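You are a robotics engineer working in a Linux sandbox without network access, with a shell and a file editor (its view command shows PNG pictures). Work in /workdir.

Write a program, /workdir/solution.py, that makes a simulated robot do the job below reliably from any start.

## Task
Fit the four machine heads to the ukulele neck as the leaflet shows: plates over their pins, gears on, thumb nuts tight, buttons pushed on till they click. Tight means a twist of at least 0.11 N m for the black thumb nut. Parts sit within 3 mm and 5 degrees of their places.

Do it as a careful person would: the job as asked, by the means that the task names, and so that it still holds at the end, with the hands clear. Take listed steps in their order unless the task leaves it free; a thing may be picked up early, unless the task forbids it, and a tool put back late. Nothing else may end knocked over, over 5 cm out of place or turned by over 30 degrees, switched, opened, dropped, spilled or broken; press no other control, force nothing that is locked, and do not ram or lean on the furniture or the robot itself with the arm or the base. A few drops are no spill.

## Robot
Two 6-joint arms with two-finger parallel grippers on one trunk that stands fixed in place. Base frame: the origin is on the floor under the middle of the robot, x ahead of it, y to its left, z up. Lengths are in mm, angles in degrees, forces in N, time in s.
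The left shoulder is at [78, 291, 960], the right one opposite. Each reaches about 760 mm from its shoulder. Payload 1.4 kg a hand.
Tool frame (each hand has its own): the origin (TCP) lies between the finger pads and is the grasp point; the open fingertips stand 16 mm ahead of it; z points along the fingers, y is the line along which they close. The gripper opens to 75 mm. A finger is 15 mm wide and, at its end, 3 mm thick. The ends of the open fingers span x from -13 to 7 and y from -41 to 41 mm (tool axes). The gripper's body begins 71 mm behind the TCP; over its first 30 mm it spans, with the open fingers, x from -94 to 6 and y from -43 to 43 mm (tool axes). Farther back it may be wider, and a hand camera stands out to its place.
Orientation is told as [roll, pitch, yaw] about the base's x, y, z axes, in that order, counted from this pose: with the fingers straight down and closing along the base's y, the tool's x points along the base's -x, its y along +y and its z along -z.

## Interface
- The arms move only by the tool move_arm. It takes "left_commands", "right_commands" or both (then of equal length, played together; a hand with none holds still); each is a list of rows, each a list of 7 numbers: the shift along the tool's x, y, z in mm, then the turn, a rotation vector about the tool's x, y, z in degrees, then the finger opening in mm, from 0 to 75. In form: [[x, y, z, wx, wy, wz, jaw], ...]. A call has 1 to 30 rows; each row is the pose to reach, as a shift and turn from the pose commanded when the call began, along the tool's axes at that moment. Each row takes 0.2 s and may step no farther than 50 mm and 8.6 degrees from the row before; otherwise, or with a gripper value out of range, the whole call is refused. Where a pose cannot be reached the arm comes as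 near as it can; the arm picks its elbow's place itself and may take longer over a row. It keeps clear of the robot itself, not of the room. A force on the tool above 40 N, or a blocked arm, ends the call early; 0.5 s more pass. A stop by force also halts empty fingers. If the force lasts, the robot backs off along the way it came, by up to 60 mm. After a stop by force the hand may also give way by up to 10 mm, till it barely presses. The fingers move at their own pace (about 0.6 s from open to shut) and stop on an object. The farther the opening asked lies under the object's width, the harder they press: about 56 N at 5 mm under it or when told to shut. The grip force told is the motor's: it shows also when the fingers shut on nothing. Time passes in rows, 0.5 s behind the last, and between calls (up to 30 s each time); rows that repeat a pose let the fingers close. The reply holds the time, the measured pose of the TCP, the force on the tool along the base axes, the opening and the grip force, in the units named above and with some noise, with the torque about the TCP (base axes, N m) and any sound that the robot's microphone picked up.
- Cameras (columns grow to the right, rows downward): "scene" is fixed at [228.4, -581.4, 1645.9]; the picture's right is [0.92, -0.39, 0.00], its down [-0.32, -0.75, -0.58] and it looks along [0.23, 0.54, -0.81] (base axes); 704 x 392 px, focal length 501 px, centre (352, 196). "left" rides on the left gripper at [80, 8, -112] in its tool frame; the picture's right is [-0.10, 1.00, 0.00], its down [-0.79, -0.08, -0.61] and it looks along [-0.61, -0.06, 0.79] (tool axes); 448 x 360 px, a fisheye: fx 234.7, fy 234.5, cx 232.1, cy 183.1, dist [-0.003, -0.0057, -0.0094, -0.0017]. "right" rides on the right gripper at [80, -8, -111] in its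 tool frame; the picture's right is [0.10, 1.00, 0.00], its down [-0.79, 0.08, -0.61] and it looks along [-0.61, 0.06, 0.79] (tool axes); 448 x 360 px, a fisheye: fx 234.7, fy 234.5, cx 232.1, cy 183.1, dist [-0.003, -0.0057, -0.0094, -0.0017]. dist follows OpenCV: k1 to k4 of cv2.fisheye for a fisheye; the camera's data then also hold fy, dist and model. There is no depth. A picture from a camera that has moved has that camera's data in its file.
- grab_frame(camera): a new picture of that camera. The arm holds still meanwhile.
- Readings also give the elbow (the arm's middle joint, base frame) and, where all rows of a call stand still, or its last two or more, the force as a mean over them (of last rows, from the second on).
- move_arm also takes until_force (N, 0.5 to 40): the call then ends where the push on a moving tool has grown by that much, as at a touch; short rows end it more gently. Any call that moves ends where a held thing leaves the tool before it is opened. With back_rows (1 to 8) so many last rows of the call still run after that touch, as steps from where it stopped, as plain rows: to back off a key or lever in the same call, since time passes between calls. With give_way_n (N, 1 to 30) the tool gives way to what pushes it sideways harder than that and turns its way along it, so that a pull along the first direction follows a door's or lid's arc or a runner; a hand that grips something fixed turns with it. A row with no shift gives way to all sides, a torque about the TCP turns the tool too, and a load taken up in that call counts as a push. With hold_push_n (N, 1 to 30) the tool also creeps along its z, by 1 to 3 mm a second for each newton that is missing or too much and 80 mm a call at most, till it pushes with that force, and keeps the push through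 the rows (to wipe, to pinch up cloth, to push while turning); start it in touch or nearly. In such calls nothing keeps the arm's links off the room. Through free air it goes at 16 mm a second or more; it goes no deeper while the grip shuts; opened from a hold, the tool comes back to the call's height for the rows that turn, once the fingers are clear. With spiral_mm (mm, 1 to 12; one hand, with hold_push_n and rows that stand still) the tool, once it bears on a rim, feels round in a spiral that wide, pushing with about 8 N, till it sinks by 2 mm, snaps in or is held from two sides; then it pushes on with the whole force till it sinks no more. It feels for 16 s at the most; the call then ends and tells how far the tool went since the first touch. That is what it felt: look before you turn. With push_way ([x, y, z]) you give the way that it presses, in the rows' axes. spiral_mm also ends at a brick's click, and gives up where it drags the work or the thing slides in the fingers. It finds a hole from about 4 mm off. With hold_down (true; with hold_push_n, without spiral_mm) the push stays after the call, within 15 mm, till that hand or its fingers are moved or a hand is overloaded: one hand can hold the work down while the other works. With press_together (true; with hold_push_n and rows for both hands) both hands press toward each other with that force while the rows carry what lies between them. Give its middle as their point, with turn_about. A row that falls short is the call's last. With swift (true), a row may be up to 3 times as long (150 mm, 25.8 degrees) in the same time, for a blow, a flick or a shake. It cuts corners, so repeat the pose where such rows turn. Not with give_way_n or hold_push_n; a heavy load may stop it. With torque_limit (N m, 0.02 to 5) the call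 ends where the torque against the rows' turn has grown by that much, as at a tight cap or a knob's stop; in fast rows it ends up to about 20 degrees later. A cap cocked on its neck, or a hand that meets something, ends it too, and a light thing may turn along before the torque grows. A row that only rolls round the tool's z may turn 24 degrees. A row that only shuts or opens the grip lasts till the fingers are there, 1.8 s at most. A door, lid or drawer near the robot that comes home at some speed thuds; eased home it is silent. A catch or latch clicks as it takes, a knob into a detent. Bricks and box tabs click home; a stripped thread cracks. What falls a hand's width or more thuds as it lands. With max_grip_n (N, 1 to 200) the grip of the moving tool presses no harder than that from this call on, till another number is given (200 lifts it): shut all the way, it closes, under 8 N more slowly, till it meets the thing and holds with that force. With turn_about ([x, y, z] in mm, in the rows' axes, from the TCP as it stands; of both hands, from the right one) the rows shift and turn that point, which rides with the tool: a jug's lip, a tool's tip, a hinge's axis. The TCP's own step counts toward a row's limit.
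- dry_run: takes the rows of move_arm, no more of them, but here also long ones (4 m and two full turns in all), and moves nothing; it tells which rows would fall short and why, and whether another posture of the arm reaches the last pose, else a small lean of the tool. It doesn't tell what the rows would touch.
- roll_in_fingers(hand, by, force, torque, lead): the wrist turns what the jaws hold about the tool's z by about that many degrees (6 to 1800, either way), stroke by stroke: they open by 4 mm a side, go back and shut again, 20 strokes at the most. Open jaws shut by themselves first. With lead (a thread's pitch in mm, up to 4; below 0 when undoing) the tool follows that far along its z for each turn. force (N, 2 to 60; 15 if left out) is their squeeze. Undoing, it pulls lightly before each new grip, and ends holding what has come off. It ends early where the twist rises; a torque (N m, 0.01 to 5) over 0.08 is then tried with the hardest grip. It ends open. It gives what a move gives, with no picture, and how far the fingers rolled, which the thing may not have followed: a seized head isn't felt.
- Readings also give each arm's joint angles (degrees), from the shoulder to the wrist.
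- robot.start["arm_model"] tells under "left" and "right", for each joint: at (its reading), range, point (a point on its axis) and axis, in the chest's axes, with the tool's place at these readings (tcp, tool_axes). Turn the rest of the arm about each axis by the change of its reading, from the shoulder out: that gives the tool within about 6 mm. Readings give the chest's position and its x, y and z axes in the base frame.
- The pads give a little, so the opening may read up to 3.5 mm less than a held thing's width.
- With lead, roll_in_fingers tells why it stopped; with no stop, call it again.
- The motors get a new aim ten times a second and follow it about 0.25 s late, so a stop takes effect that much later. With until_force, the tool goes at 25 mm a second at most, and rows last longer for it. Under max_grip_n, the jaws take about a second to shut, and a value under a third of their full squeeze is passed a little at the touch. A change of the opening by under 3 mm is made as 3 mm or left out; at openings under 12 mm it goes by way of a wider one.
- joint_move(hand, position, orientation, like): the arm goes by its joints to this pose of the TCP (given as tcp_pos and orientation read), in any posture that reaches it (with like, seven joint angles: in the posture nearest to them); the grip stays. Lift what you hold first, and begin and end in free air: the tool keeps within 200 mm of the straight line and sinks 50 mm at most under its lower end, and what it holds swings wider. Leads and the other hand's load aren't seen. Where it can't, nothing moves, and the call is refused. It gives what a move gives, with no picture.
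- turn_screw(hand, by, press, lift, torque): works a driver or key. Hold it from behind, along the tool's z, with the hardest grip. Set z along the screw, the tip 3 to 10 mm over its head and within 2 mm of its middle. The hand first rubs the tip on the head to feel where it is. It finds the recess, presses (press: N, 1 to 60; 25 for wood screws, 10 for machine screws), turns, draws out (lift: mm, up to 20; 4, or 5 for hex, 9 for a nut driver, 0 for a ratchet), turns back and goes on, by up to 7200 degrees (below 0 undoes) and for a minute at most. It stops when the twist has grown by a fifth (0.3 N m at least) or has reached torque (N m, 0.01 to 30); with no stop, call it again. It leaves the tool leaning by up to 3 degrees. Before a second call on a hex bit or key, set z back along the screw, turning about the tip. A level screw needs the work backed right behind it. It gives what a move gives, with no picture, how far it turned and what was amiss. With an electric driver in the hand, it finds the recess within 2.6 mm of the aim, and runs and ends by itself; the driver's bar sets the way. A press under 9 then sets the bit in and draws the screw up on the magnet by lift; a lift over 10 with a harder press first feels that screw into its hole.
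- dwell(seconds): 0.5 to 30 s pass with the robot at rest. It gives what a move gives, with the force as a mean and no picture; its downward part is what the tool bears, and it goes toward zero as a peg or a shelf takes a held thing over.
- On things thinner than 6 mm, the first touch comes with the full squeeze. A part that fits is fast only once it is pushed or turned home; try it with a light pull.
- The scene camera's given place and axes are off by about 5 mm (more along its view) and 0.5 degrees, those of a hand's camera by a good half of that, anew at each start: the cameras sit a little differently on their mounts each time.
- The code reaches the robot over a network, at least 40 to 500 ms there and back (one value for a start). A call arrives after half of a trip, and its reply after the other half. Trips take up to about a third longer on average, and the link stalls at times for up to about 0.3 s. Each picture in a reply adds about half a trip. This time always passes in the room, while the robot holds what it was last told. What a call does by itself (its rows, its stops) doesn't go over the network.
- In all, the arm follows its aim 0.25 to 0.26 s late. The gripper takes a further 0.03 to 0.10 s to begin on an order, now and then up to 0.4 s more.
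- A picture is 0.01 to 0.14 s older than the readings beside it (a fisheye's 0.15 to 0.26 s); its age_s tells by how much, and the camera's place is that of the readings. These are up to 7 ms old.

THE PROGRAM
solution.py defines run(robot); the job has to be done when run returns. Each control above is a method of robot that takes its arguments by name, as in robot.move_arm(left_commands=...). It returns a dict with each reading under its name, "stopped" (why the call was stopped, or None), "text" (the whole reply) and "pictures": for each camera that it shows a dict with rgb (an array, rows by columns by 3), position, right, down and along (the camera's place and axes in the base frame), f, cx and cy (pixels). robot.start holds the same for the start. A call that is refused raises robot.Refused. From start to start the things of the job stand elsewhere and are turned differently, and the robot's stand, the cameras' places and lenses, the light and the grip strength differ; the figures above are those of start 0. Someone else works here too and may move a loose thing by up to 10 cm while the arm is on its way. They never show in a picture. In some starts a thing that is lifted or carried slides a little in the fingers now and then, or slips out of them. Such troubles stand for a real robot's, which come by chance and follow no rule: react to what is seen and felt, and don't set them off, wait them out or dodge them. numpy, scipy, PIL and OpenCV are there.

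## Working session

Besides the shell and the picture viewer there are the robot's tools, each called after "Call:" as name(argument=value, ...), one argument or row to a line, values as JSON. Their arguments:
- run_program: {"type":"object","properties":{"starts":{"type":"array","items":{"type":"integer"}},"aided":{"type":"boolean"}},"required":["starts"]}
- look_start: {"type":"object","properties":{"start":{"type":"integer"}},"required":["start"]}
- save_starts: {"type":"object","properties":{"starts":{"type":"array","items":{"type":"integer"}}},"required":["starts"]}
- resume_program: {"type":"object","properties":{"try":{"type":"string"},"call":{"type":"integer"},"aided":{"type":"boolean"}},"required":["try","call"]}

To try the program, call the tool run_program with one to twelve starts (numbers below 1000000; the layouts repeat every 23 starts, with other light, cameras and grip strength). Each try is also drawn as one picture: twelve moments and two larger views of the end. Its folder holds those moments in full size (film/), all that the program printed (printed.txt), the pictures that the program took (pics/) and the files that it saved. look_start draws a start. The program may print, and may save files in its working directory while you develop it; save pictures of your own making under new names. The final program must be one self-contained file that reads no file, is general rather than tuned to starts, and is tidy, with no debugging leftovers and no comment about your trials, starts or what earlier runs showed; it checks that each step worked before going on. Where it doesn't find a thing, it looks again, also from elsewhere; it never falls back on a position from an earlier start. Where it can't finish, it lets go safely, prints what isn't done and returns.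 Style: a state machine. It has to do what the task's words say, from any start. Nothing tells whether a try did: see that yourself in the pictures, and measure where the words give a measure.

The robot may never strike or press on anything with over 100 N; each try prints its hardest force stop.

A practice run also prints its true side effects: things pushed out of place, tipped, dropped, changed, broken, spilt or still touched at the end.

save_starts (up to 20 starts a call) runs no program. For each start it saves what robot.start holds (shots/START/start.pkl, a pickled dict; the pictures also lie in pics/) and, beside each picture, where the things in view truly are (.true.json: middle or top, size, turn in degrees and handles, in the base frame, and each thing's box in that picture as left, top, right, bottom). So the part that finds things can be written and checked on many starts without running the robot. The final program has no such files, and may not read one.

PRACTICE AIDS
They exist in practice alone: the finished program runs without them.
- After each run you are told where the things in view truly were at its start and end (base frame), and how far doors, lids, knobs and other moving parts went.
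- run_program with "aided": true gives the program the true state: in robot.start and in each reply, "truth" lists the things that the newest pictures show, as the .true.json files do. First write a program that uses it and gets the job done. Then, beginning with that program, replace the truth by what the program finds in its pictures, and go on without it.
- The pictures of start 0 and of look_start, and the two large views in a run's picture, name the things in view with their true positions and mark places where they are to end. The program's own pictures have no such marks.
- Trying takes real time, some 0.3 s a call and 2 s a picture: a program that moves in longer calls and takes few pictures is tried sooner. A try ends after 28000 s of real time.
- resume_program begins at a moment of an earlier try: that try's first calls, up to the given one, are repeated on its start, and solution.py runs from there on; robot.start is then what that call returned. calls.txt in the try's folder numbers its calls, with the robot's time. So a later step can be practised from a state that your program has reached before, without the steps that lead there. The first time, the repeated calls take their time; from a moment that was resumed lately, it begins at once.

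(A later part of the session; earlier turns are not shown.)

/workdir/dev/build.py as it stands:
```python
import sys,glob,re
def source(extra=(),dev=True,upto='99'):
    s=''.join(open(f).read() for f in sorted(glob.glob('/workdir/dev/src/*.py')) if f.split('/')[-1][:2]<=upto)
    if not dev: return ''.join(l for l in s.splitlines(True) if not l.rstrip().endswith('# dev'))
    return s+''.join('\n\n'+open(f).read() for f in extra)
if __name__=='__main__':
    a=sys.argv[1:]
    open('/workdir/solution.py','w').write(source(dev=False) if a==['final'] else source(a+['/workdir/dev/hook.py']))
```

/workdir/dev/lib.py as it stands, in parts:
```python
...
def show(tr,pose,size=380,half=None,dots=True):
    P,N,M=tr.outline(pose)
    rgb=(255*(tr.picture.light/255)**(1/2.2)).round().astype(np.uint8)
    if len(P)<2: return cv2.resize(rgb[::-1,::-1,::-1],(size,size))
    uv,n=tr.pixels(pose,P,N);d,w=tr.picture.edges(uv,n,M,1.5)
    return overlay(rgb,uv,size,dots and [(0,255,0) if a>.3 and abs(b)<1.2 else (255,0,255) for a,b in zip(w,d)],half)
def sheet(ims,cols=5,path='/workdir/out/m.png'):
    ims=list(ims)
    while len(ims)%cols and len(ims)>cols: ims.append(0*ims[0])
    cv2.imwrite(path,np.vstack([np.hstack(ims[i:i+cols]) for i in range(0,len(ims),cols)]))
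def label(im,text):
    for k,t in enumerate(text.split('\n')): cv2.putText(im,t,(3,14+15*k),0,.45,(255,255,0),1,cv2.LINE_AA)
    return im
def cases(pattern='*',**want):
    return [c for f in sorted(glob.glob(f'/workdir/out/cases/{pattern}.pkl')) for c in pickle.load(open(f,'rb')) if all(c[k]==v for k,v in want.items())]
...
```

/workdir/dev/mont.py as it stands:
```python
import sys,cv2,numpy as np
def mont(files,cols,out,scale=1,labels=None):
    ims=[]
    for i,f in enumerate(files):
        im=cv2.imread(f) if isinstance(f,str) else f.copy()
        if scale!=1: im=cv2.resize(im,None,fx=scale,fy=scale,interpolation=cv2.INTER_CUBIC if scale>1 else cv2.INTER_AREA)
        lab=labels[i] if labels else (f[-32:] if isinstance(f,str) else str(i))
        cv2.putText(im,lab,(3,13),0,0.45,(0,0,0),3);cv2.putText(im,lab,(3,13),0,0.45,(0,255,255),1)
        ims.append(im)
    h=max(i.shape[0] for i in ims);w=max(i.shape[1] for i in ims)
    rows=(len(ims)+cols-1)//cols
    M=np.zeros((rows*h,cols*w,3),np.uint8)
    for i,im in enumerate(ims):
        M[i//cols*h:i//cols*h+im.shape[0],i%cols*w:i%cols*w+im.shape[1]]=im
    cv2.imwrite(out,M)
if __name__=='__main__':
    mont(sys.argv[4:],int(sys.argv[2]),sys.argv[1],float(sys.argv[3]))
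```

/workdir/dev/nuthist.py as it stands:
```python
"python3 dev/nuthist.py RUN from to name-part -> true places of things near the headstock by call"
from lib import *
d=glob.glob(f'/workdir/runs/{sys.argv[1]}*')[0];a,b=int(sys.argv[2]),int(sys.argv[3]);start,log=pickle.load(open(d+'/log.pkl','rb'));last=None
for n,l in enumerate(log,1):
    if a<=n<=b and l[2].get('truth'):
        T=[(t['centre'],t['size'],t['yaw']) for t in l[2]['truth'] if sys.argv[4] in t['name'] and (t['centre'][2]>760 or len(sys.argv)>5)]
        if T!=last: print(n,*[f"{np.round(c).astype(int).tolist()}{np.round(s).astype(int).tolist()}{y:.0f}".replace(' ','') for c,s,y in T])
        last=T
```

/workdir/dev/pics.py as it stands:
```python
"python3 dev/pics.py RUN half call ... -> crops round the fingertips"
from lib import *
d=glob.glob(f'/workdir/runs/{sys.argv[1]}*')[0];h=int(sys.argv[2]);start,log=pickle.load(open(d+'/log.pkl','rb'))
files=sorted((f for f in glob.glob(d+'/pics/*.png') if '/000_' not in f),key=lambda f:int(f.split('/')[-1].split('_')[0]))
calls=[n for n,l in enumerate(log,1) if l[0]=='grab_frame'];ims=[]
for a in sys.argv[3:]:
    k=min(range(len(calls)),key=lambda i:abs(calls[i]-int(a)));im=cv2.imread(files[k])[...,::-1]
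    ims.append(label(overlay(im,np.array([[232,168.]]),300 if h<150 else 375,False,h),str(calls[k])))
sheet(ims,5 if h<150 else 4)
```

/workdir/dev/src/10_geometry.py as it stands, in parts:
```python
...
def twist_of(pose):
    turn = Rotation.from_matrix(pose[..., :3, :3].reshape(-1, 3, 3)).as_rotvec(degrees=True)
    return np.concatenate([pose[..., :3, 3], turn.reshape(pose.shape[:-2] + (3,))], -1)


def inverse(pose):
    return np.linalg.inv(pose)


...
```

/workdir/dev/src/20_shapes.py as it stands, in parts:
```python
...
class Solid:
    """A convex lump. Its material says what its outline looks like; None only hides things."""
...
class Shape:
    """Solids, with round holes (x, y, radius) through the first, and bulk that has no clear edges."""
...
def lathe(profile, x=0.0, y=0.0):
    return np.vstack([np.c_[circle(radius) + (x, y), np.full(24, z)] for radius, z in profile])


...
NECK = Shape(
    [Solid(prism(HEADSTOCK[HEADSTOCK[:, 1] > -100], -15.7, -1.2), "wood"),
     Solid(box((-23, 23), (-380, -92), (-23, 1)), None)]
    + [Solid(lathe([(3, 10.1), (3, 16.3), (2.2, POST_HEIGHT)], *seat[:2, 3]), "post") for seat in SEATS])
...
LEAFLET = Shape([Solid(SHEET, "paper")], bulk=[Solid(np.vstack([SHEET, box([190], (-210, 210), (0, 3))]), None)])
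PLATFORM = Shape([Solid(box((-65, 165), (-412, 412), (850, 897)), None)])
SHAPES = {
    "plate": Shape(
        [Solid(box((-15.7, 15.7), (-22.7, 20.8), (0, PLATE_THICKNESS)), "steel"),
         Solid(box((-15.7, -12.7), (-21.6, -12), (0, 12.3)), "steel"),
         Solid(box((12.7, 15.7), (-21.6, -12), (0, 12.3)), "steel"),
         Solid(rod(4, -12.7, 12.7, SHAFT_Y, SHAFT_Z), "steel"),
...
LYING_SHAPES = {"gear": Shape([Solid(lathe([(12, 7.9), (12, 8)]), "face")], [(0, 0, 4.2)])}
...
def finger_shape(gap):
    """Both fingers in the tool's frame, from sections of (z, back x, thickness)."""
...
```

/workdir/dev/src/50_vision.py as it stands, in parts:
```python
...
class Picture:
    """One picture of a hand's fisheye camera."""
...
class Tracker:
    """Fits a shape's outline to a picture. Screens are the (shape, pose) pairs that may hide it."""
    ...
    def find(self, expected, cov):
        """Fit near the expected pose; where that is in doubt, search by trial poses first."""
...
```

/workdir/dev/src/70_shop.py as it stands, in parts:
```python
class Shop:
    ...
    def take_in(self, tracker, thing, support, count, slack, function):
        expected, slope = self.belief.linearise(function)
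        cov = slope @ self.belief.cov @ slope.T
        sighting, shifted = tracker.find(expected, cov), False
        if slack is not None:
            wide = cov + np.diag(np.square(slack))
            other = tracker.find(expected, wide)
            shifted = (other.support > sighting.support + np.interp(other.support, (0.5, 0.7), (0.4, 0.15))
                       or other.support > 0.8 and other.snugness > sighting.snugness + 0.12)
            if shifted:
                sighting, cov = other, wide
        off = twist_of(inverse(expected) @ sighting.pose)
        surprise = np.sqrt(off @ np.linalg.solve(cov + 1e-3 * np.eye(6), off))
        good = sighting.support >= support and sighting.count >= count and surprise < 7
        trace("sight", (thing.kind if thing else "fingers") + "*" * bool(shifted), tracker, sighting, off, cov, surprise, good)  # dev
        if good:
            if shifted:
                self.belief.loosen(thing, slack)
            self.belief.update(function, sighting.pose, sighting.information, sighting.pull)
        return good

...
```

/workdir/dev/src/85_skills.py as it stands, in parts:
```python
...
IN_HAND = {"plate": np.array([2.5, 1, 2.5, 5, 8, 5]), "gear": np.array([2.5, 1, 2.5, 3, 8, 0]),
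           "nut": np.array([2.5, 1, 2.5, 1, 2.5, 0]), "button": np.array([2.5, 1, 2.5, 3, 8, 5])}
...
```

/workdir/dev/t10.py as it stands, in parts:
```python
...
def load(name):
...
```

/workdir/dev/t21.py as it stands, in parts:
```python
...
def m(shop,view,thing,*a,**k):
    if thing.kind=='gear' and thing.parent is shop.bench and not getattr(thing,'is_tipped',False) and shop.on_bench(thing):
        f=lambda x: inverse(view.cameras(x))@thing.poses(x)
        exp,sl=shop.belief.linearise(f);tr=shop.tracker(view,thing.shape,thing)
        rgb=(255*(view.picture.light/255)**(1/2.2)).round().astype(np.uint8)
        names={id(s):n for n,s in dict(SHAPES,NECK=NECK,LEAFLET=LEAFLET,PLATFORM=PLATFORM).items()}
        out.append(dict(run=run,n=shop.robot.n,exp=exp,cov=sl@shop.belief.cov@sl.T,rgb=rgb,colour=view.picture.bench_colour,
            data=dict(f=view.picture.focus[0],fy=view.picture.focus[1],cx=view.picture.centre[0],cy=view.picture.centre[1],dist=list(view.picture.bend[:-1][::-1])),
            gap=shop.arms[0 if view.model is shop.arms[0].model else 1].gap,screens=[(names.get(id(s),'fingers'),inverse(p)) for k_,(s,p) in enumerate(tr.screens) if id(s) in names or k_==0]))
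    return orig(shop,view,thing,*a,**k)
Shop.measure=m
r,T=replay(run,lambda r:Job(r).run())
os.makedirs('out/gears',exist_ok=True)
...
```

```bash
cd /workdir && pkill -f t21.py; cat > dev/t23.py <<'E'
from lib import *
C=pickle.load(open('out/gears/034_start32.pkl','rb'))
table=dict(SHAPES,NECK=NECK,LEAFLET=LEAFLET,PLATFORM=PLATFORM)
def tracker(c,shape):
    pic=Picture(dict(c['data'],rgb=c['rgb']),c['colour'],0)
    return Tracker(pic,shape,[(table.get(n) or finger_shape(round(c['gap'],1)),p) for n,p in c['screens']])
WHOLE=Shape([Solid(lathe([(12.1,0),(12.1,8)]),'face')],[])
ims=[];last=None
for c in C:
    if c['n']==last: continue
    last=c['n'];exp=c['exp'];cov=c['cov']+np.diag(np.square([3,3,0,0,0,0]))
    eye=inverse(exp)[:3,3];el=np.degrees(np.arcsin(eye[2]/np.linalg.norm(eye)))
    for nm,sh in (('top',LYING_SHAPES['gear']),('brass',SHAPES['gear']),('face',WHOLE)):
        tr=tracker(c,sh);s=tr.find(exp,cov);o=twist_of(inverse(exp)@s.pose)
        ims.append(label(show(tr,s.pose,166,35),f'{last} {nm} e{el:.0f} s{s.support:.2f}\n{o[:3].round(1)}'))
sheet(ims,9)
E
python3 dev/t23.py
```

```text
(no output)
```

View /workdir/out/m.png

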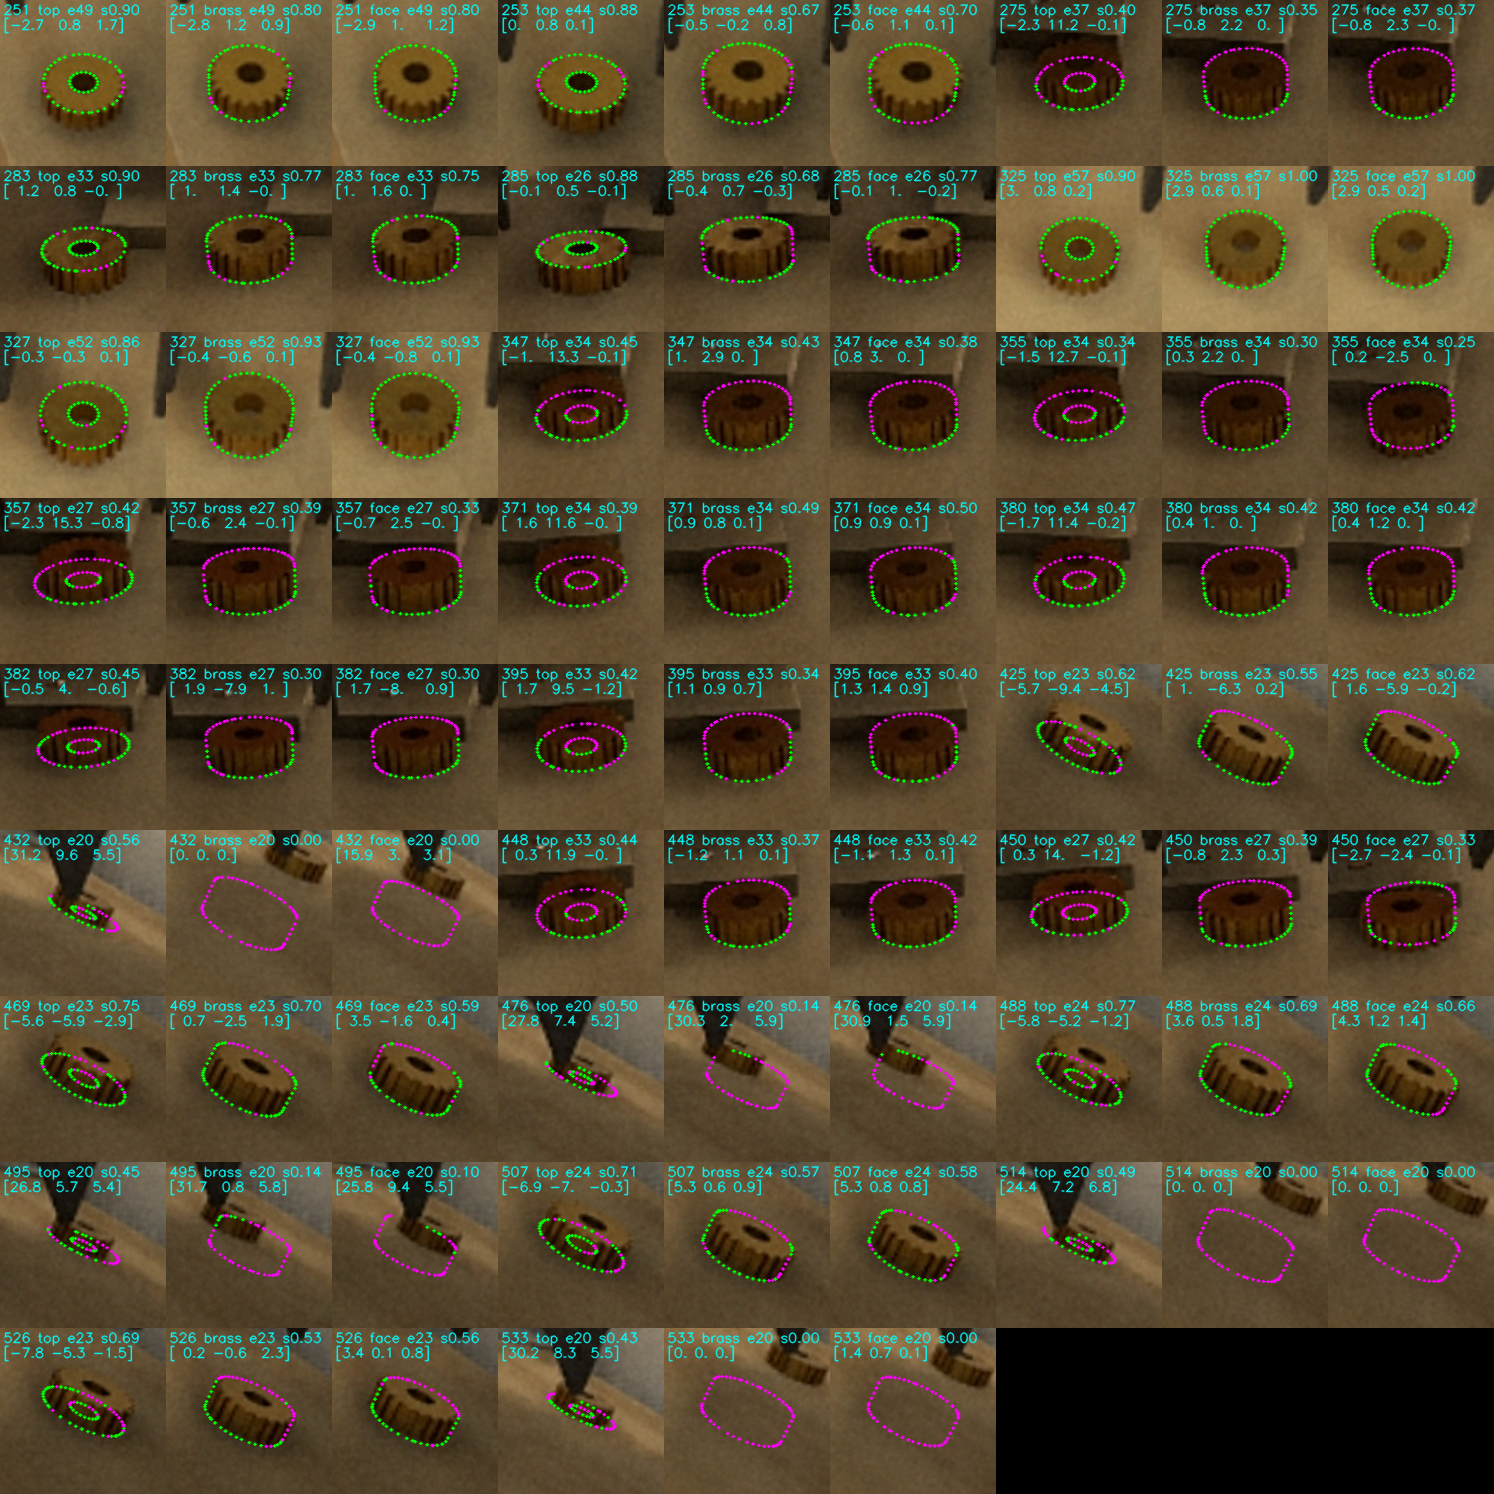

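```bash
cd /workdir && cat > dev/t24.py <<'E'
from lib import *
table=dict(SHAPES,NECK=NECK,LEAFLET=LEAFLET,PLATFORM=PLATFORM)
C=[dict(c,exp=c['expected'],n=c['call'],rgb=cv2.imread(c['file'])[...,::-1].copy()) for c in cases(kind='gear',where='bench',tipped=False)]
for f in glob.glob('out/gears/*.pkl'): C+=pickle.load(open(f,'rb'))
def tracker(c,shape):
    pic=Picture(dict(c['data'],rgb=c['rgb']),c['colour'],0)
    return Tracker(pic,shape,[(table.get(n) or finger_shape(round(c['gap'],1)),p) for n,p in c['screens']])
BOTH=Shape([Solid(lathe([(12, 7.9), (12, 8)]), "face"),Solid(lathe([(12.1,0),(12.1,3)]),'brass'),Solid(lathe([(11,3),(11,7)]),'brass')],[(0,0,4.2)])
M=(('top',LYING_SHAPES['gear']),('whole',SHAPES['gear']),('both',BOTH))
ims=[];last=None;R=[]
for c in C:
    if (c['run'],c['n'])==last: continue
    last=c['run'],c['n'];exp=c['exp'];cov=c['cov']+np.diag(np.square([3,3,0,0,0,0]))
    eye=inverse(exp)[:3,3];el=np.degrees(np.arcsin(eye[2]/np.linalg.norm(eye)))
    T=[tracker(c,sh) for _,sh in M];S=[t.find(exp,cov) for t in T];O=[twist_of(inverse(exp)@s.pose)[:3] for s in S]
    if max(s.support for s in S)<0.3: continue
    d=[np.linalg.norm(O[a]-O[b]) for a,b in ((0,1),(0,2),(1,2))]
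    R.append((el,*[s.support for s in S],*d))
    if max(d)>2.5 and c['run']!='034_start32' or c['run']=='034_start32' and c['n'] in (275,357,425,469,507):
        for (nm,_),t,s,o in zip(M,T,S,O): ims.append(label(show(t,s.pose,166,35),f"{c['run'][1:3]}/{c['run'][9:]} {c['n']} {nm}\ne{el:.0f} s{s.support:.2f}\n{o.round(1)}"))
R=np.array(R);print(len(R))
for lo,hi in ((0,30),(30,38),(38,45),(45,52),(52,90)):
    k=(R[:,0]>=lo)&(R[:,0]<hi);print(lo,hi,k.sum(),'sup med',np.median(R[k,1:4],0),'p10',np.percentile(R[k,1:4],10,axis=0),'d med',np.median(R[k,4:],0),'>2.5',(R[k,4:]>2.5).sum(0))
print(len(ims));sheet(ims[:81],9)
E
python3 dev/t24.py
```

```text
Traceback (most recent call last):
  File "/workdir/dev/t24.py", line 3, in <module>
    C=[dict(c,exp=c['expected'],n=c['call'],rgb=cv2.imread(c['file'])[...,::-1].copy()) for c in cases(kind='gear',where='bench',tipped=False)]
                                                                                                 ~~~~~^^^^^^^^^^^^^^^^^^^^^^^^^^^^^^^^^^^^^^^^
  File "/workdir/dev/lib.py", line 33, in cases
    return [c for f in sorted(glob.glob(f'/workdir/out/cases/{pattern}.pkl')) for c in pickle.load(open(f,'rb')) if all(c[k]==v for k,v in want.items())]
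                                                                                                                    ~~~^^^^^^^^^^^^^^^^^^^^^^^^^^^^^^^^^
  File "/workdir/dev/lib.py", line 33, in <genexpr>
    return [c for f in sorted(glob.glob(f'/workdir/out/cases/{pattern}.pkl')) for c in pickle.load(open(f,'rb')) if all(c[k]==v for k,v in want.items())]
                                                                                                                        ~^^^
KeyError: 'tipped'
```

View /workdir/out/m.png

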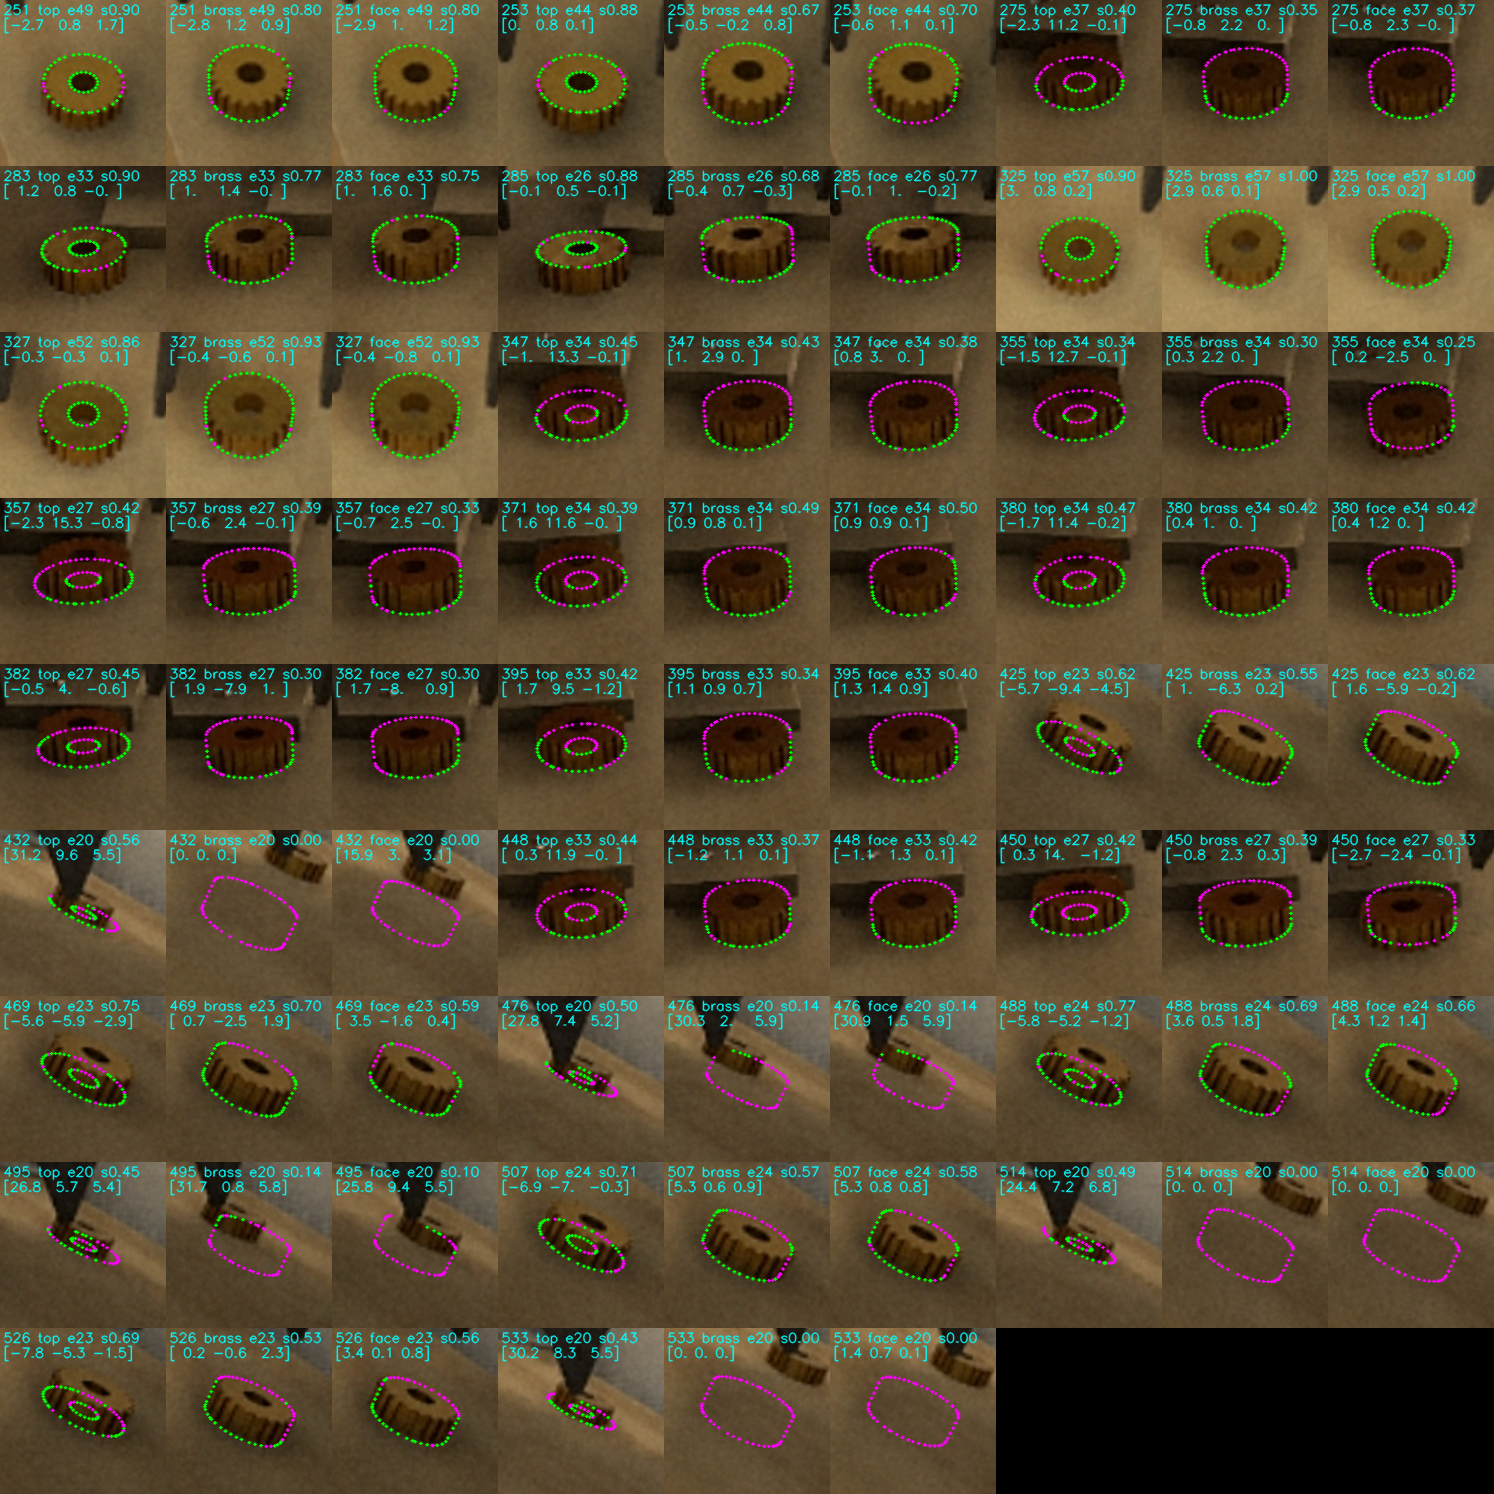

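```bash
cd /workdir && sed -i "s/cases(kind='gear',where='bench',tipped=False)\]/cases(kind='gear',where='bench') if not c.get('tipped')]/" dev/t24.py && python3 dev/t24.py
```

```text
164
0 30 17 sup med [0.56 0.53 0.48] p10 [0.43 0.   0.28] d med [9.98 0.7  3.6 ] >2.5 [13  7  9]
30 38 18 sup med [0.8  0.69 0.71] p10 [0.4  0.34 0.24] d med [1.03 1.41 0.58] >2.5 [7 4 3]
38 45 16 sup med [0.93 0.8  0.85] p10 [0.87 0.7  0.78] d med [1.29 1.53 0.72] >2.5 [1 3 1]
45 52 40 sup med [0.9  0.88 0.86] p10 [0.85 0.74 0.79] d med [0.68 1.06 0.62] >2.5 [2 3 1]
52 90 73 sup med [0.9  0.88 0.85] p10 [0.7  0.64 0.68] d med [0.6  0.42 0.49] >2.5 [1 1 1]
42
```

View /workdir/out/m.png

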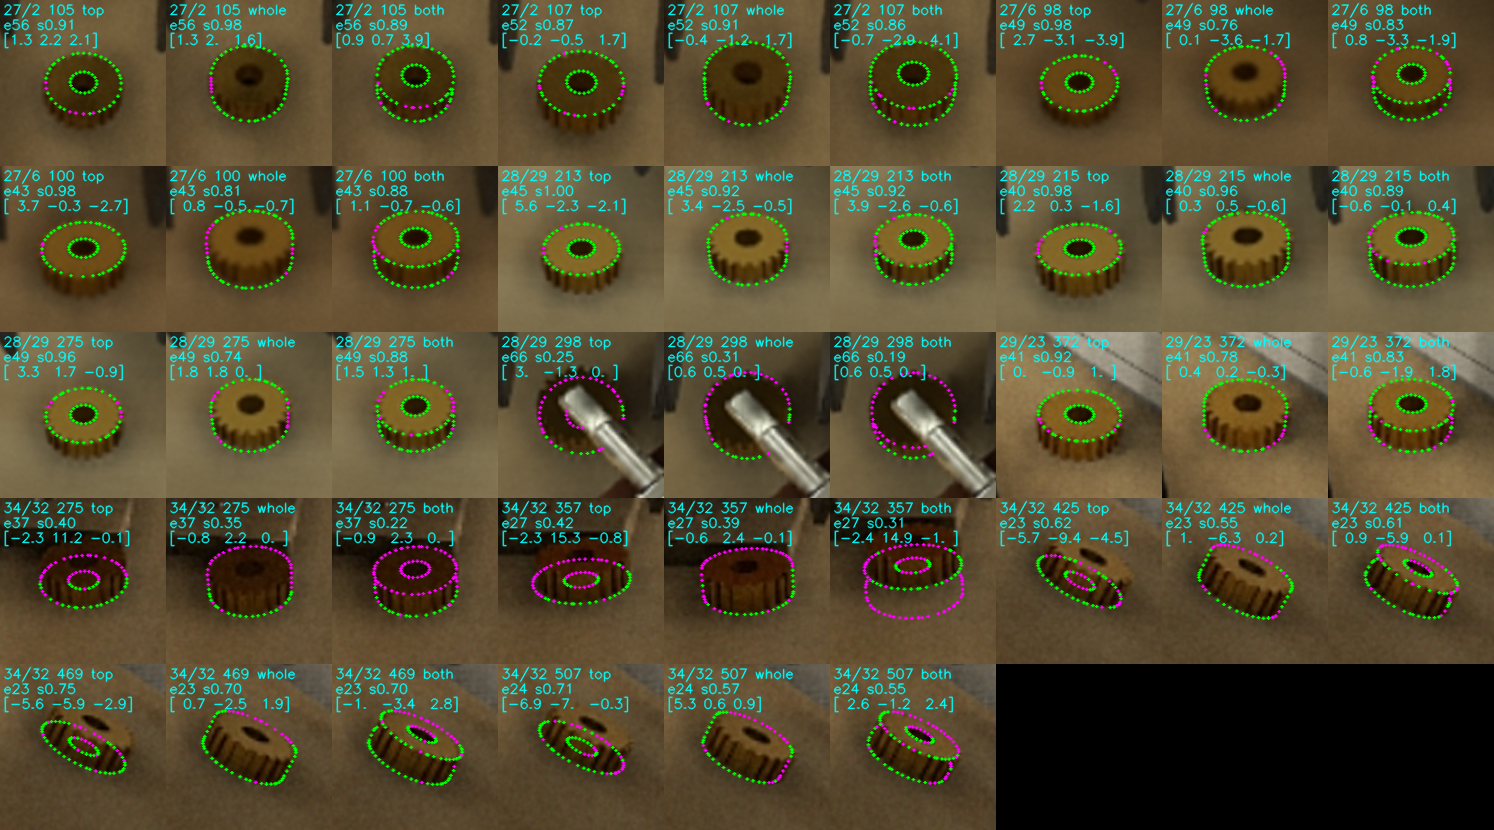

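```bash
cd /workdir && sed -n '310,352p' runs/034_start32/notes.txt | cut -c1-150; python3 dev/nuthist.py 034_start32 284 300 "brass gear" 2>&1 | head -20;  python3 dev/pics.py 034_start32 55 285 290 293 295 298
```

```text
[281 t=957] PLAN gear 1 [570.8   54.67 742.7 ] left 285.0 40.0 True 18.86 9.76 [512.87 -86.53 790.53] 0 0
[283 t=968]   see neck ok sup 0.68 n 103 sur 1.4 [-1.03 -1.36  0.68 -0.06  0.08 -0.12]
[283 t=968]   see gear NO sup 0.04 n 23 sur 0.2 [-0.07  0.01 -0.06 -0.   -0.02 -0.01]
[283 t=968]   see gear ok sup 0.90 n 63 sur 0.5 [ 1.19  0.76 -0.04  0.02  0.01  0.01]
[283 t=968] confirm gear 0.75 0.53 [-0.18  0.56  0.    0.    0.   -0.  ] True
[283 t=968] STATE pick
[285 t=973]   see neck NO sup 0.43 n 81 sur 0.4 [-0.07  0.09 -0.23  0.02 -0.01 -0.01]
[285 t=973]   see gear ok sup 0.90 n 67 sur 0.6 [-0.03  0.16 -0.31  0.03  0.04  0.02]
[286 t=979] touch -0.65
[287 t=983] pick off [-1.74  0.56 -1.15 -0.11  0.03 -0.04]
[288 t=985] gap 22.1 49.2
[290 t=987]   see neck ok sup 0.64 n 94 sur 0.8 [-0.07 -0.35  0.59 -0.08  0.   -0.03]
[290 t=987]   see gear NO sup 0.23 n 31 sur 0.8 [-0.08  0.01 -0.32  0.06 -0.06 -0.02]
[290 t=987]   see gear NO sup 0.29 n 58 sur 0.6 [ 0.12 -0.01  0.13 -0.14 -0.34 -0.  ]
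[290 t=987]   see gear NO sup 0.29 n 58 sur 0.6 [ 0.12 -0.01  0.13 -0.14 -0.34 -0.  ]
[290 t=987] STATE bring
[292 t=993]   see neck ok sup 0.84 n 120 sur 1.2 [ 0.64 -0.42  1.26 -0.04 -0.2  -0.05]
[292 t=993]   see gear ok sup 0.79 n 75 sur 0.9 [-0.18  0.09 -0.33 -0.02 -0.1   0.01]
[292 t=993]   see gear NO sup 0.16 n 61 sur 1.3 [-0.68 -0.18 -0.36  0.03 -0.28  0.02]
[292 t=993]   see gear* NO sup 0.74 n 69 sur 2.7 [-4.13 -0.51 -5.29 -0.88  1.71  0.01]
[292 t=993] line up [-0.39  0.1  12.55 -0.02  0.01  0.1 ]
[294 t=998]   see neck ok sup 0.84 n 103 sur 2.5 [-0.7  -0.42 -0.93  0.04  0.06 -0.32]
[294 t=998]   see gear ok sup 0.77 n 79 sur 1.6 [-0.17 -0.61 -0.34 -0.19  0.11 -0.04]
[294 t=998]   see gear NO sup 0.20 n 61 sur 2.6 [-1.2   0.04 -0.9  -0.   -0.34  0.01]
[294 t=998]   see gear* NO sup 0.72 n 69 sur 2.9 [-3.48 -1.06 -6.16 -0.22  0.63  0.02]
[294 t=998] line up [-0.93 -0.08 -1.39 -0.09  0.27  0.24]
[294 t=998] STATE put_on
[295 t=1002] lower 11 0 [ 1.7   0.8  16.77  0.27 -0.52  0.04] [-0.7  0.2  1.1]
[296 t=1006] lower 19 0 [ 0.01 -0.27 18.74 -0.04  0.08  0.08] [-0.4  1.5 -0.5]
[297 t=1006]   see neck ok sup 0.66 n 113 sur 1.0 [ 0.11 -0.41  0.11 -0.08 -0.05 -0.13]
[297 t=1006]   see gear ok sup 0.78 n 79 sur 1.2 [-0.03 -0.55 -0.17  0.03  0.15 -0.04]
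[297 t=1006]   see gear NO sup 0.29 n 62 sur 3.0 [-1.26  0.38 -0.98 -0.37 -0.17 -0.02]
[297 t=1006]   see gear* NO sup 0.70 n 69 sur 3.3 [-2.14 -1.5  -6.46 -4.36  2.    0.02]
[298 t=1010] lower 11 0 [ 4.39  1.17 17.02  0.56 -1.06 -0.23] [ 1.4 -0.2  2.1]
[299 t=1014] lower 19 0 [-0.1  -0.04 19.04 -0.03  0.14  0.22] [-0.4 -0.1 -0.1]
[300 t=1014]   see neck ok sup 0.74 n 114 sur 1.1 [-0.2  -0.32 -0.22 -0.03  0.   -0.17]
[300 t=1014]   see gear ok sup 0.75 n 80 sur 1.2 [-0.12 -0.24 -0.24 -0.12  0.01  0.  ]
[300 t=1014]   see gear NO sup 0.31 n 61 sur 2.4 [-1.18 -0.52 -0.59  0.37 -0.34  0.05]
[300 t=1014]   see gear* NO sup 0.63 n 62 sur 2.7 [-1.53 -0.34 -3.69 -0.93 16.79  0.13]
[301 t=1018] lower 11 0 [ 4.76  1.74 16.69  0.46 -0.74 -0.24] [ 0.3 -1.5  0.4]
[302 t=1022] lower 19 0 [ 0.59  0.42 19.51 -0.07  0.06 -0.01] [0.5 0.1 0.7]
[303 t=1022]   see neck ok sup 0.82 n 112 sur 0.8 [ 0.29  0.03  0.35  0.03 -0.09 -0.04]
[303 t=1022]   see gear ok sup 0.69 n 80 sur 1.1 [ 0.16  0.35 -0.22 -0.05  0.04  0.02]
284 [522,-6,797][24,23,8]-104
289 [577,67,772][24,23,8]179 [522,-6,797][24,23,8]-104
291 [522,-78,829][24,23,8]177 [522,-6,797][24,23,8]-104
293 [522,-77,815][24,23,8]177 [522,-6,797][24,23,8]-104
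295 [524,-79,813][24,23,8]177 [522,-6,797][24,23,8]-104
296 [522,-78,815][24,23,8]177 [522,-6,797][24,23,8]-104
298 [525,-81,813][24,23,8]177 [522,-6,797][24,23,8]-104
299 [523,-78,815][24,23,8]177 [522,-6,797][24,23,8]-104
```

View /workdir/out/m.png

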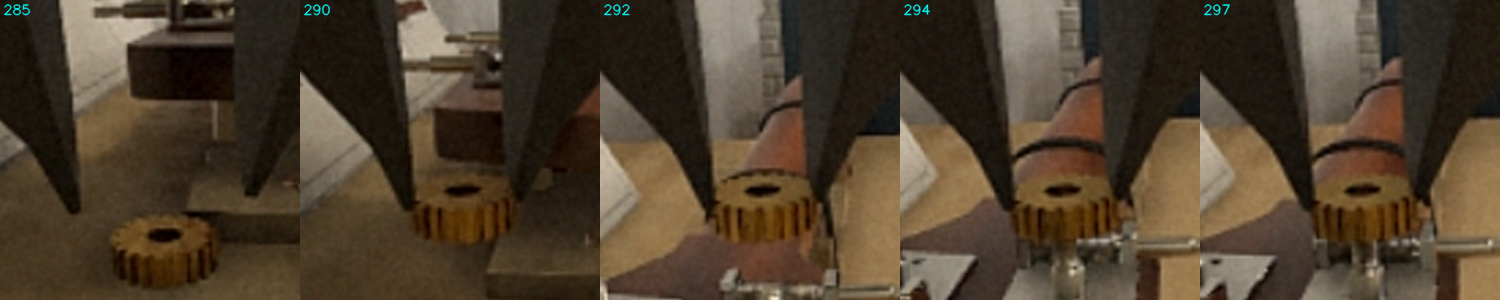

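```bash
cd /workdir && sed -e "s/thing.parent is shop.bench and not getattr(thing,'is_tipped',False) and shop.on_bench(thing)/thing.parent not in (shop.bench,shop.neck)/" -e "s/lambda r:Job(r).run())/lambda r:Job(r).run(),int(sys.argv[2]))/" -e "s#out/gears#out/held#g" dev/t21.py > dev/t25.py && SOL=034_start32 python3 dev/t25.py 034_start32 466 | tail -1 && cat > dev/t26.py <<'E'
from lib import *
table=dict(SHAPES,NECK=NECK,LEAFLET=LEAFLET,PLATFORM=PLATFORM)
C=[dict(c,exp=c['expected'],n=c['call'],rgb=cv2.imread(c['file'])[...,::-1].copy()) for c in cases(kind='gear',where='hand') if not c.get('tipped')]
for f in glob.glob('out/held/*.pkl'): C+=pickle.load(open(f,'rb'))
def tracker(c,shape):
    pic=Picture(dict(c['data'],rgb=c['rgb']),c['colour'],0)
    return Tracker(pic,shape,[(table.get(n) or finger_shape(round(c['gap'],1)),p) for n,p in c['screens']])
WHOLE=Shape([Solid(lathe([(12.1,0),(12.1,8)]),'face')],[])
M=(('top',LYING_SHAPES['gear']),('whole',SHAPES['gear']),('face',WHOLE))
ims=[];last=None;R=[]
for c in C:
    if (c['run'],c['n'])==last: continue
    last=c['run'],c['n'];exp=c['exp'];cov=c['cov']+np.diag(np.square(IN_HAND['gear']))
    eye=inverse(exp)[:3,3];el=np.degrees(np.arcsin(eye[2]/np.linalg.norm(eye)))
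    T=[tracker(c,sh) for _,sh in M];S=[t.find(exp,cov) for t in T];O=[twist_of(inverse(exp)@s.pose)[:5] for s in S];N=[t.find(exp,c['cov']).support for t in T]
    R.append((el,*[s.support for s in S],*N))
    if el<36:
        for (nm,_),t,s,o,n in zip(M,T,S,O,N): ims.append(label(show(t,s.pose,166,35),f"{c['run'][1:3]}/{c['run'][9:]} {c['n']} {nm}\ne{el:.0f} s{s.support:.2f} n{n:.2f}\n{o.round(0)}"))
R=np.array(R);print(len(R))
for lo,hi in ((0,30),(30,38),(38,45),(45,52),(52,90)):
    k=(R[:,0]>=lo)&(R[:,0]<hi)
    if k.any(): print(lo,hi,k.sum(),'sup med',np.median(R[k,1:],0),'p10',np.percentile(R[k,1:],10,axis=0))
print(len(ims));sheet(ims[-72:],9)
E
python3 dev/t26.py
```

```text
034_start32 33
200
0 30 42 sup med [0.71 0.6  0.63 0.38 0.52 0.55] p10 [0.45 0.47 0.48 0.17 0.39 0.41]
30 38 19 sup med [0.96 0.72 0.77 0.96 0.69 0.71] p10 [0.83 0.62 0.66 0.71 0.47 0.58]
38 45 40 sup med [0.94 0.73 0.82 0.94 0.64 0.69] p10 [0.85 0.59 0.74 0.74 0.5  0.5 ]
45 52 73 sup med [0.88 0.71 0.81 0.87 0.67 0.73] p10 [0.8  0.58 0.71 0.77 0.47 0.55]
52 90 26 sup med [0.78 0.64 0.69 0.76 0.61 0.63] p10 [0.57 0.54 0.5  0.6  0.48 0.5 ]
174
```

View /workdir/out/m.png

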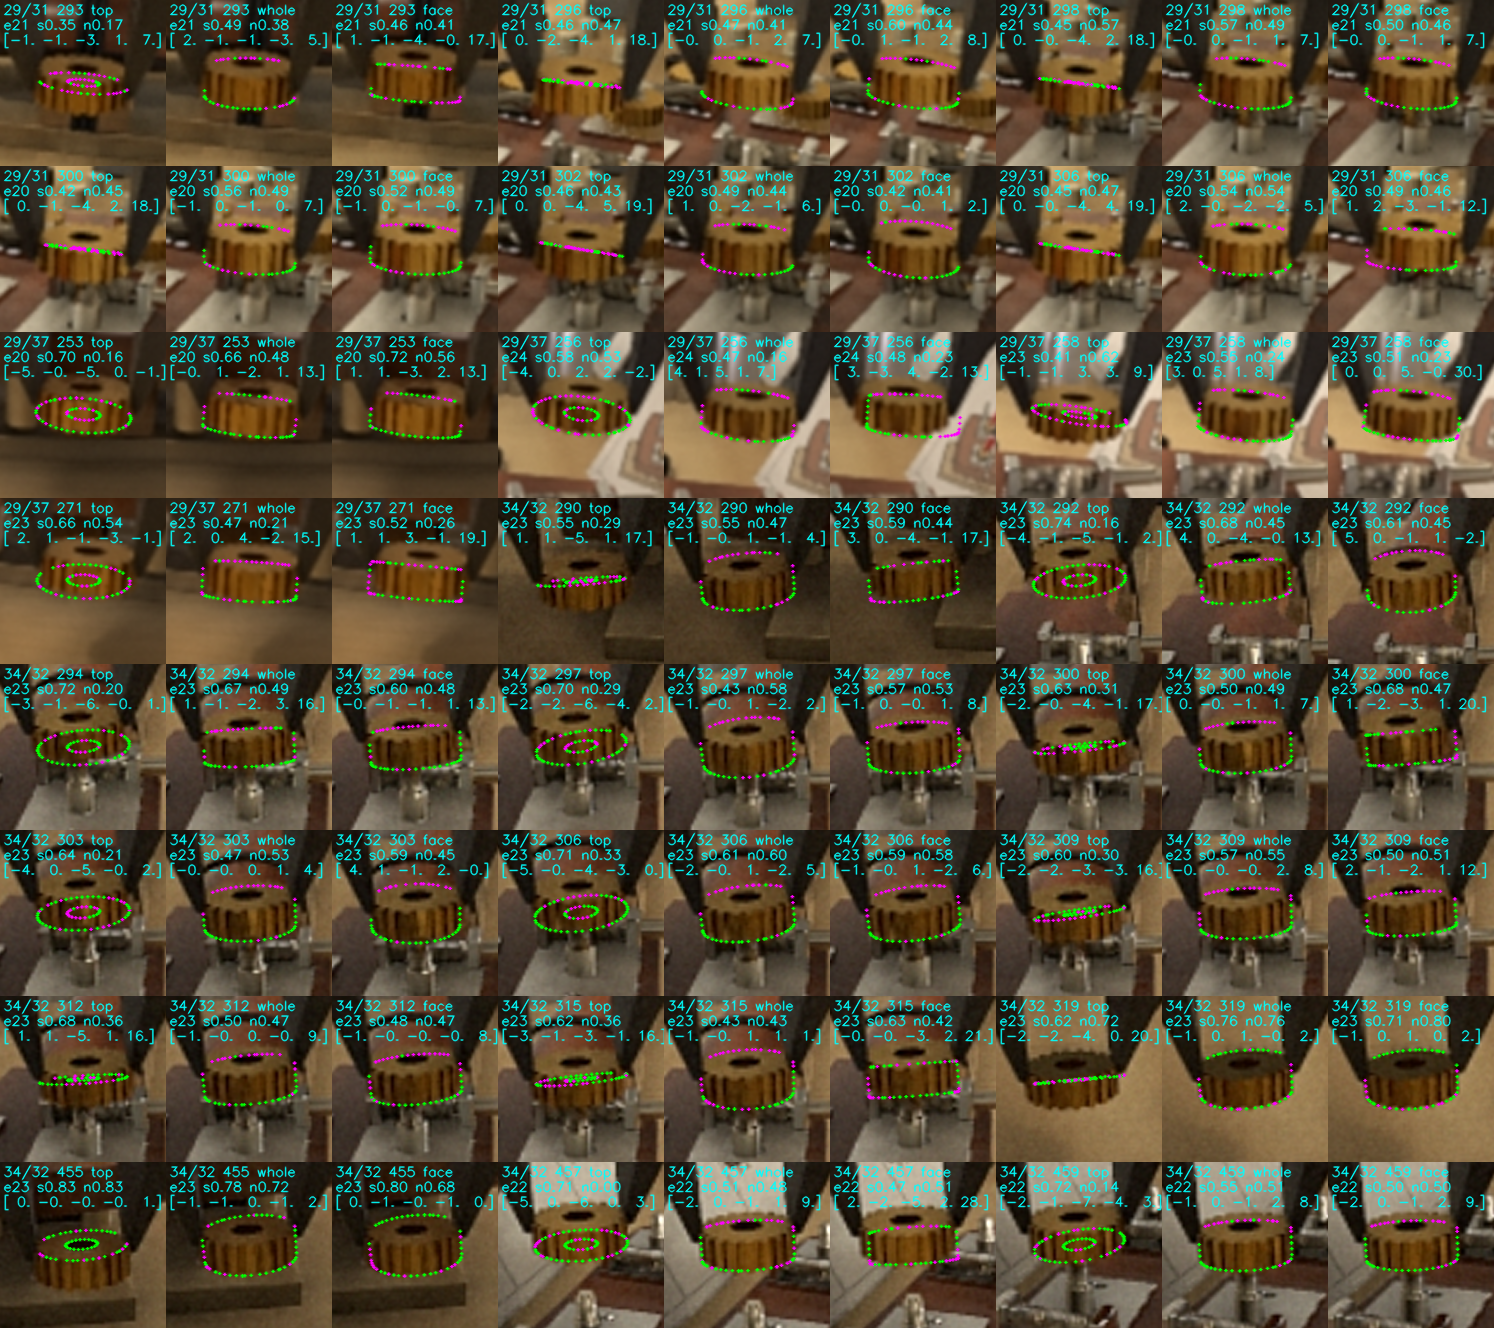

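```bash
cd /workdir && SOL=034_start60 python3 dev/t17.py 034_start60 190 | tail -6; grep -n -E "PLAN plate|SLIDE|TROUBLE" runs/034_start60/notes.txt | cut -c1-170 | head -30
```

```text
replay: end 190
4 22
87 wrist [  69. -544. 1074.] elbow [  61. -340. 1223.]
97 wrist [  69. -556. 1076.] elbow [  62. -351. 1222.]
185 wrist [  69. -566.  989.] elbow [  64. -429. 1200.]
189 wrist [  76. -542. 1029.] elbow [  65. -375. 1218.]
50:[68 t=223] TROUBLE the brass gear has gone
73:[85 t=270] PLAN plate 0 [ 102.58 -539.35  751.07] left 0.0 -30.0 True inf inf [ 433.58 -305.78  795.11] 0 0
74:[85 t=270] SLIDE 9.11 [-48.3   12.94   0.  ] [0. 0. 0.]
76:[87 t=281] TROUBLE the right arm ended early: stopped in row 8 (right hand): the arm was blocked; the commanded pose is now the measured one
82:[95 t=309] PLAN plate 0 [ 102.91 -538.19  751.07] left 0.0 -30.0 True inf inf [ 433.58 -305.78  795.11] 0 0
83:[95 t=309] SLIDE 9.2 [-48.3   12.94   0.  ] [0. 0. 0.]
85:[97 t=322] TROUBLE the right arm ended early: stopped in row 3 (right hand): the force on the tool passed its limit at 40 N (the readings are from after the stop); the
91:[105 t=347] PLAN plate 0 [ 299.03 -341.68  751.07] right 0.0 15.0 True 7.41 4.16 [ 433.58 -305.78  795.11] 0 0
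128:[130 t=404] PLAN plate 1 [ 213.92 -361.93  750.69] left 0.0 -30.0 True inf inf [ 385.03 -353.47  794.76] 0 0
129:[130 t=404] SLIDE 10.15 [60.62 35.    0.  ] [0. 0. 0.]
141:[141 t=437] PLAN plate 1 [ 275.12 -328.01  750.19] right 0.0 10.0 True 6.41 2.4 [ 385.05 -353.97  794.24] 0 0
172:[161 t=487] PLAN plate 2 [ 169.23 -438.8   749.91] left 0.0 -30.0 True inf inf [ 466.   -339.23  793.79] 0 0
173:[161 t=487] SLIDE 16.4 [-154.55  -41.41    0.  ] [0. 0. 0.]
184:[171 t=523] PLAN plate 2 [ 171.57 -438.33  750.19] left 0.0 -30.0 True inf inf [ 466.02 -339.15  794.06] 0 0
185:[171 t=523] SLIDE 16.39 [-154.55  -41.41    0.  ] [0. 0. 0.]
194:[185 t=575] TROUBLE the right arm ended early: stopped in row 15 (right hand): the arm was blocked (forearm on something outside); the commanded pose is now the measu
197:[188 t=582] TROUBLE the right arm ended early: stopped in row 2 (right hand): the arm was blocked (hand on the robot's body); the commanded pose is now the measured o
201:[188 t=582] PLAN plate 2 [ 107.17 -538.35  750.2 ] left 0.0 -30.0 True inf inf [ 466.35 -339.2   794.08] 0 0
202:[188 t=582] SLIDE 8.7 [-50.   0.   0.] [0. 0. 0.]
204:[189 t=587] TROUBLE the right arm ended early: stopped in row 9 (right hand): the arm was blocked (forearm on something outside); the commanded pose is now the measur
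207:[190 t=588] TROUBLE the right arm ended early: stopped in row 3 (right hand): the arm was blocked; the commanded pose is now the measured one
231:[232 t=733] PLAN plate 3 [  79.11 -458.04  750.32] right 0.0 -20.0 False 23.56 8.77 [ 308.91 -169.26  744.17] 0 0
238:[243 t=788] PLAN plate 3 [  77.62 -458.74  750.32] right 0.0 -20.0 False 23.72 8.94 [ 308.91 -169.26  744.17] 0 0
251:[259 t=837] PLAN plate 3 [ 316.14 -176.77  749.79] right 180.0 10.0 True 6.32 2.3 [ 417.26 -387.27  793.68] 0 0
947:[688 t=1965] TROUBLE the right arm ended early: stopped in row 14 (right hand): the held thing left the tool; the commanded pose is now the measured one
1080:[782 t=2252] TROUBLE the button's socket does not find the shaft
```

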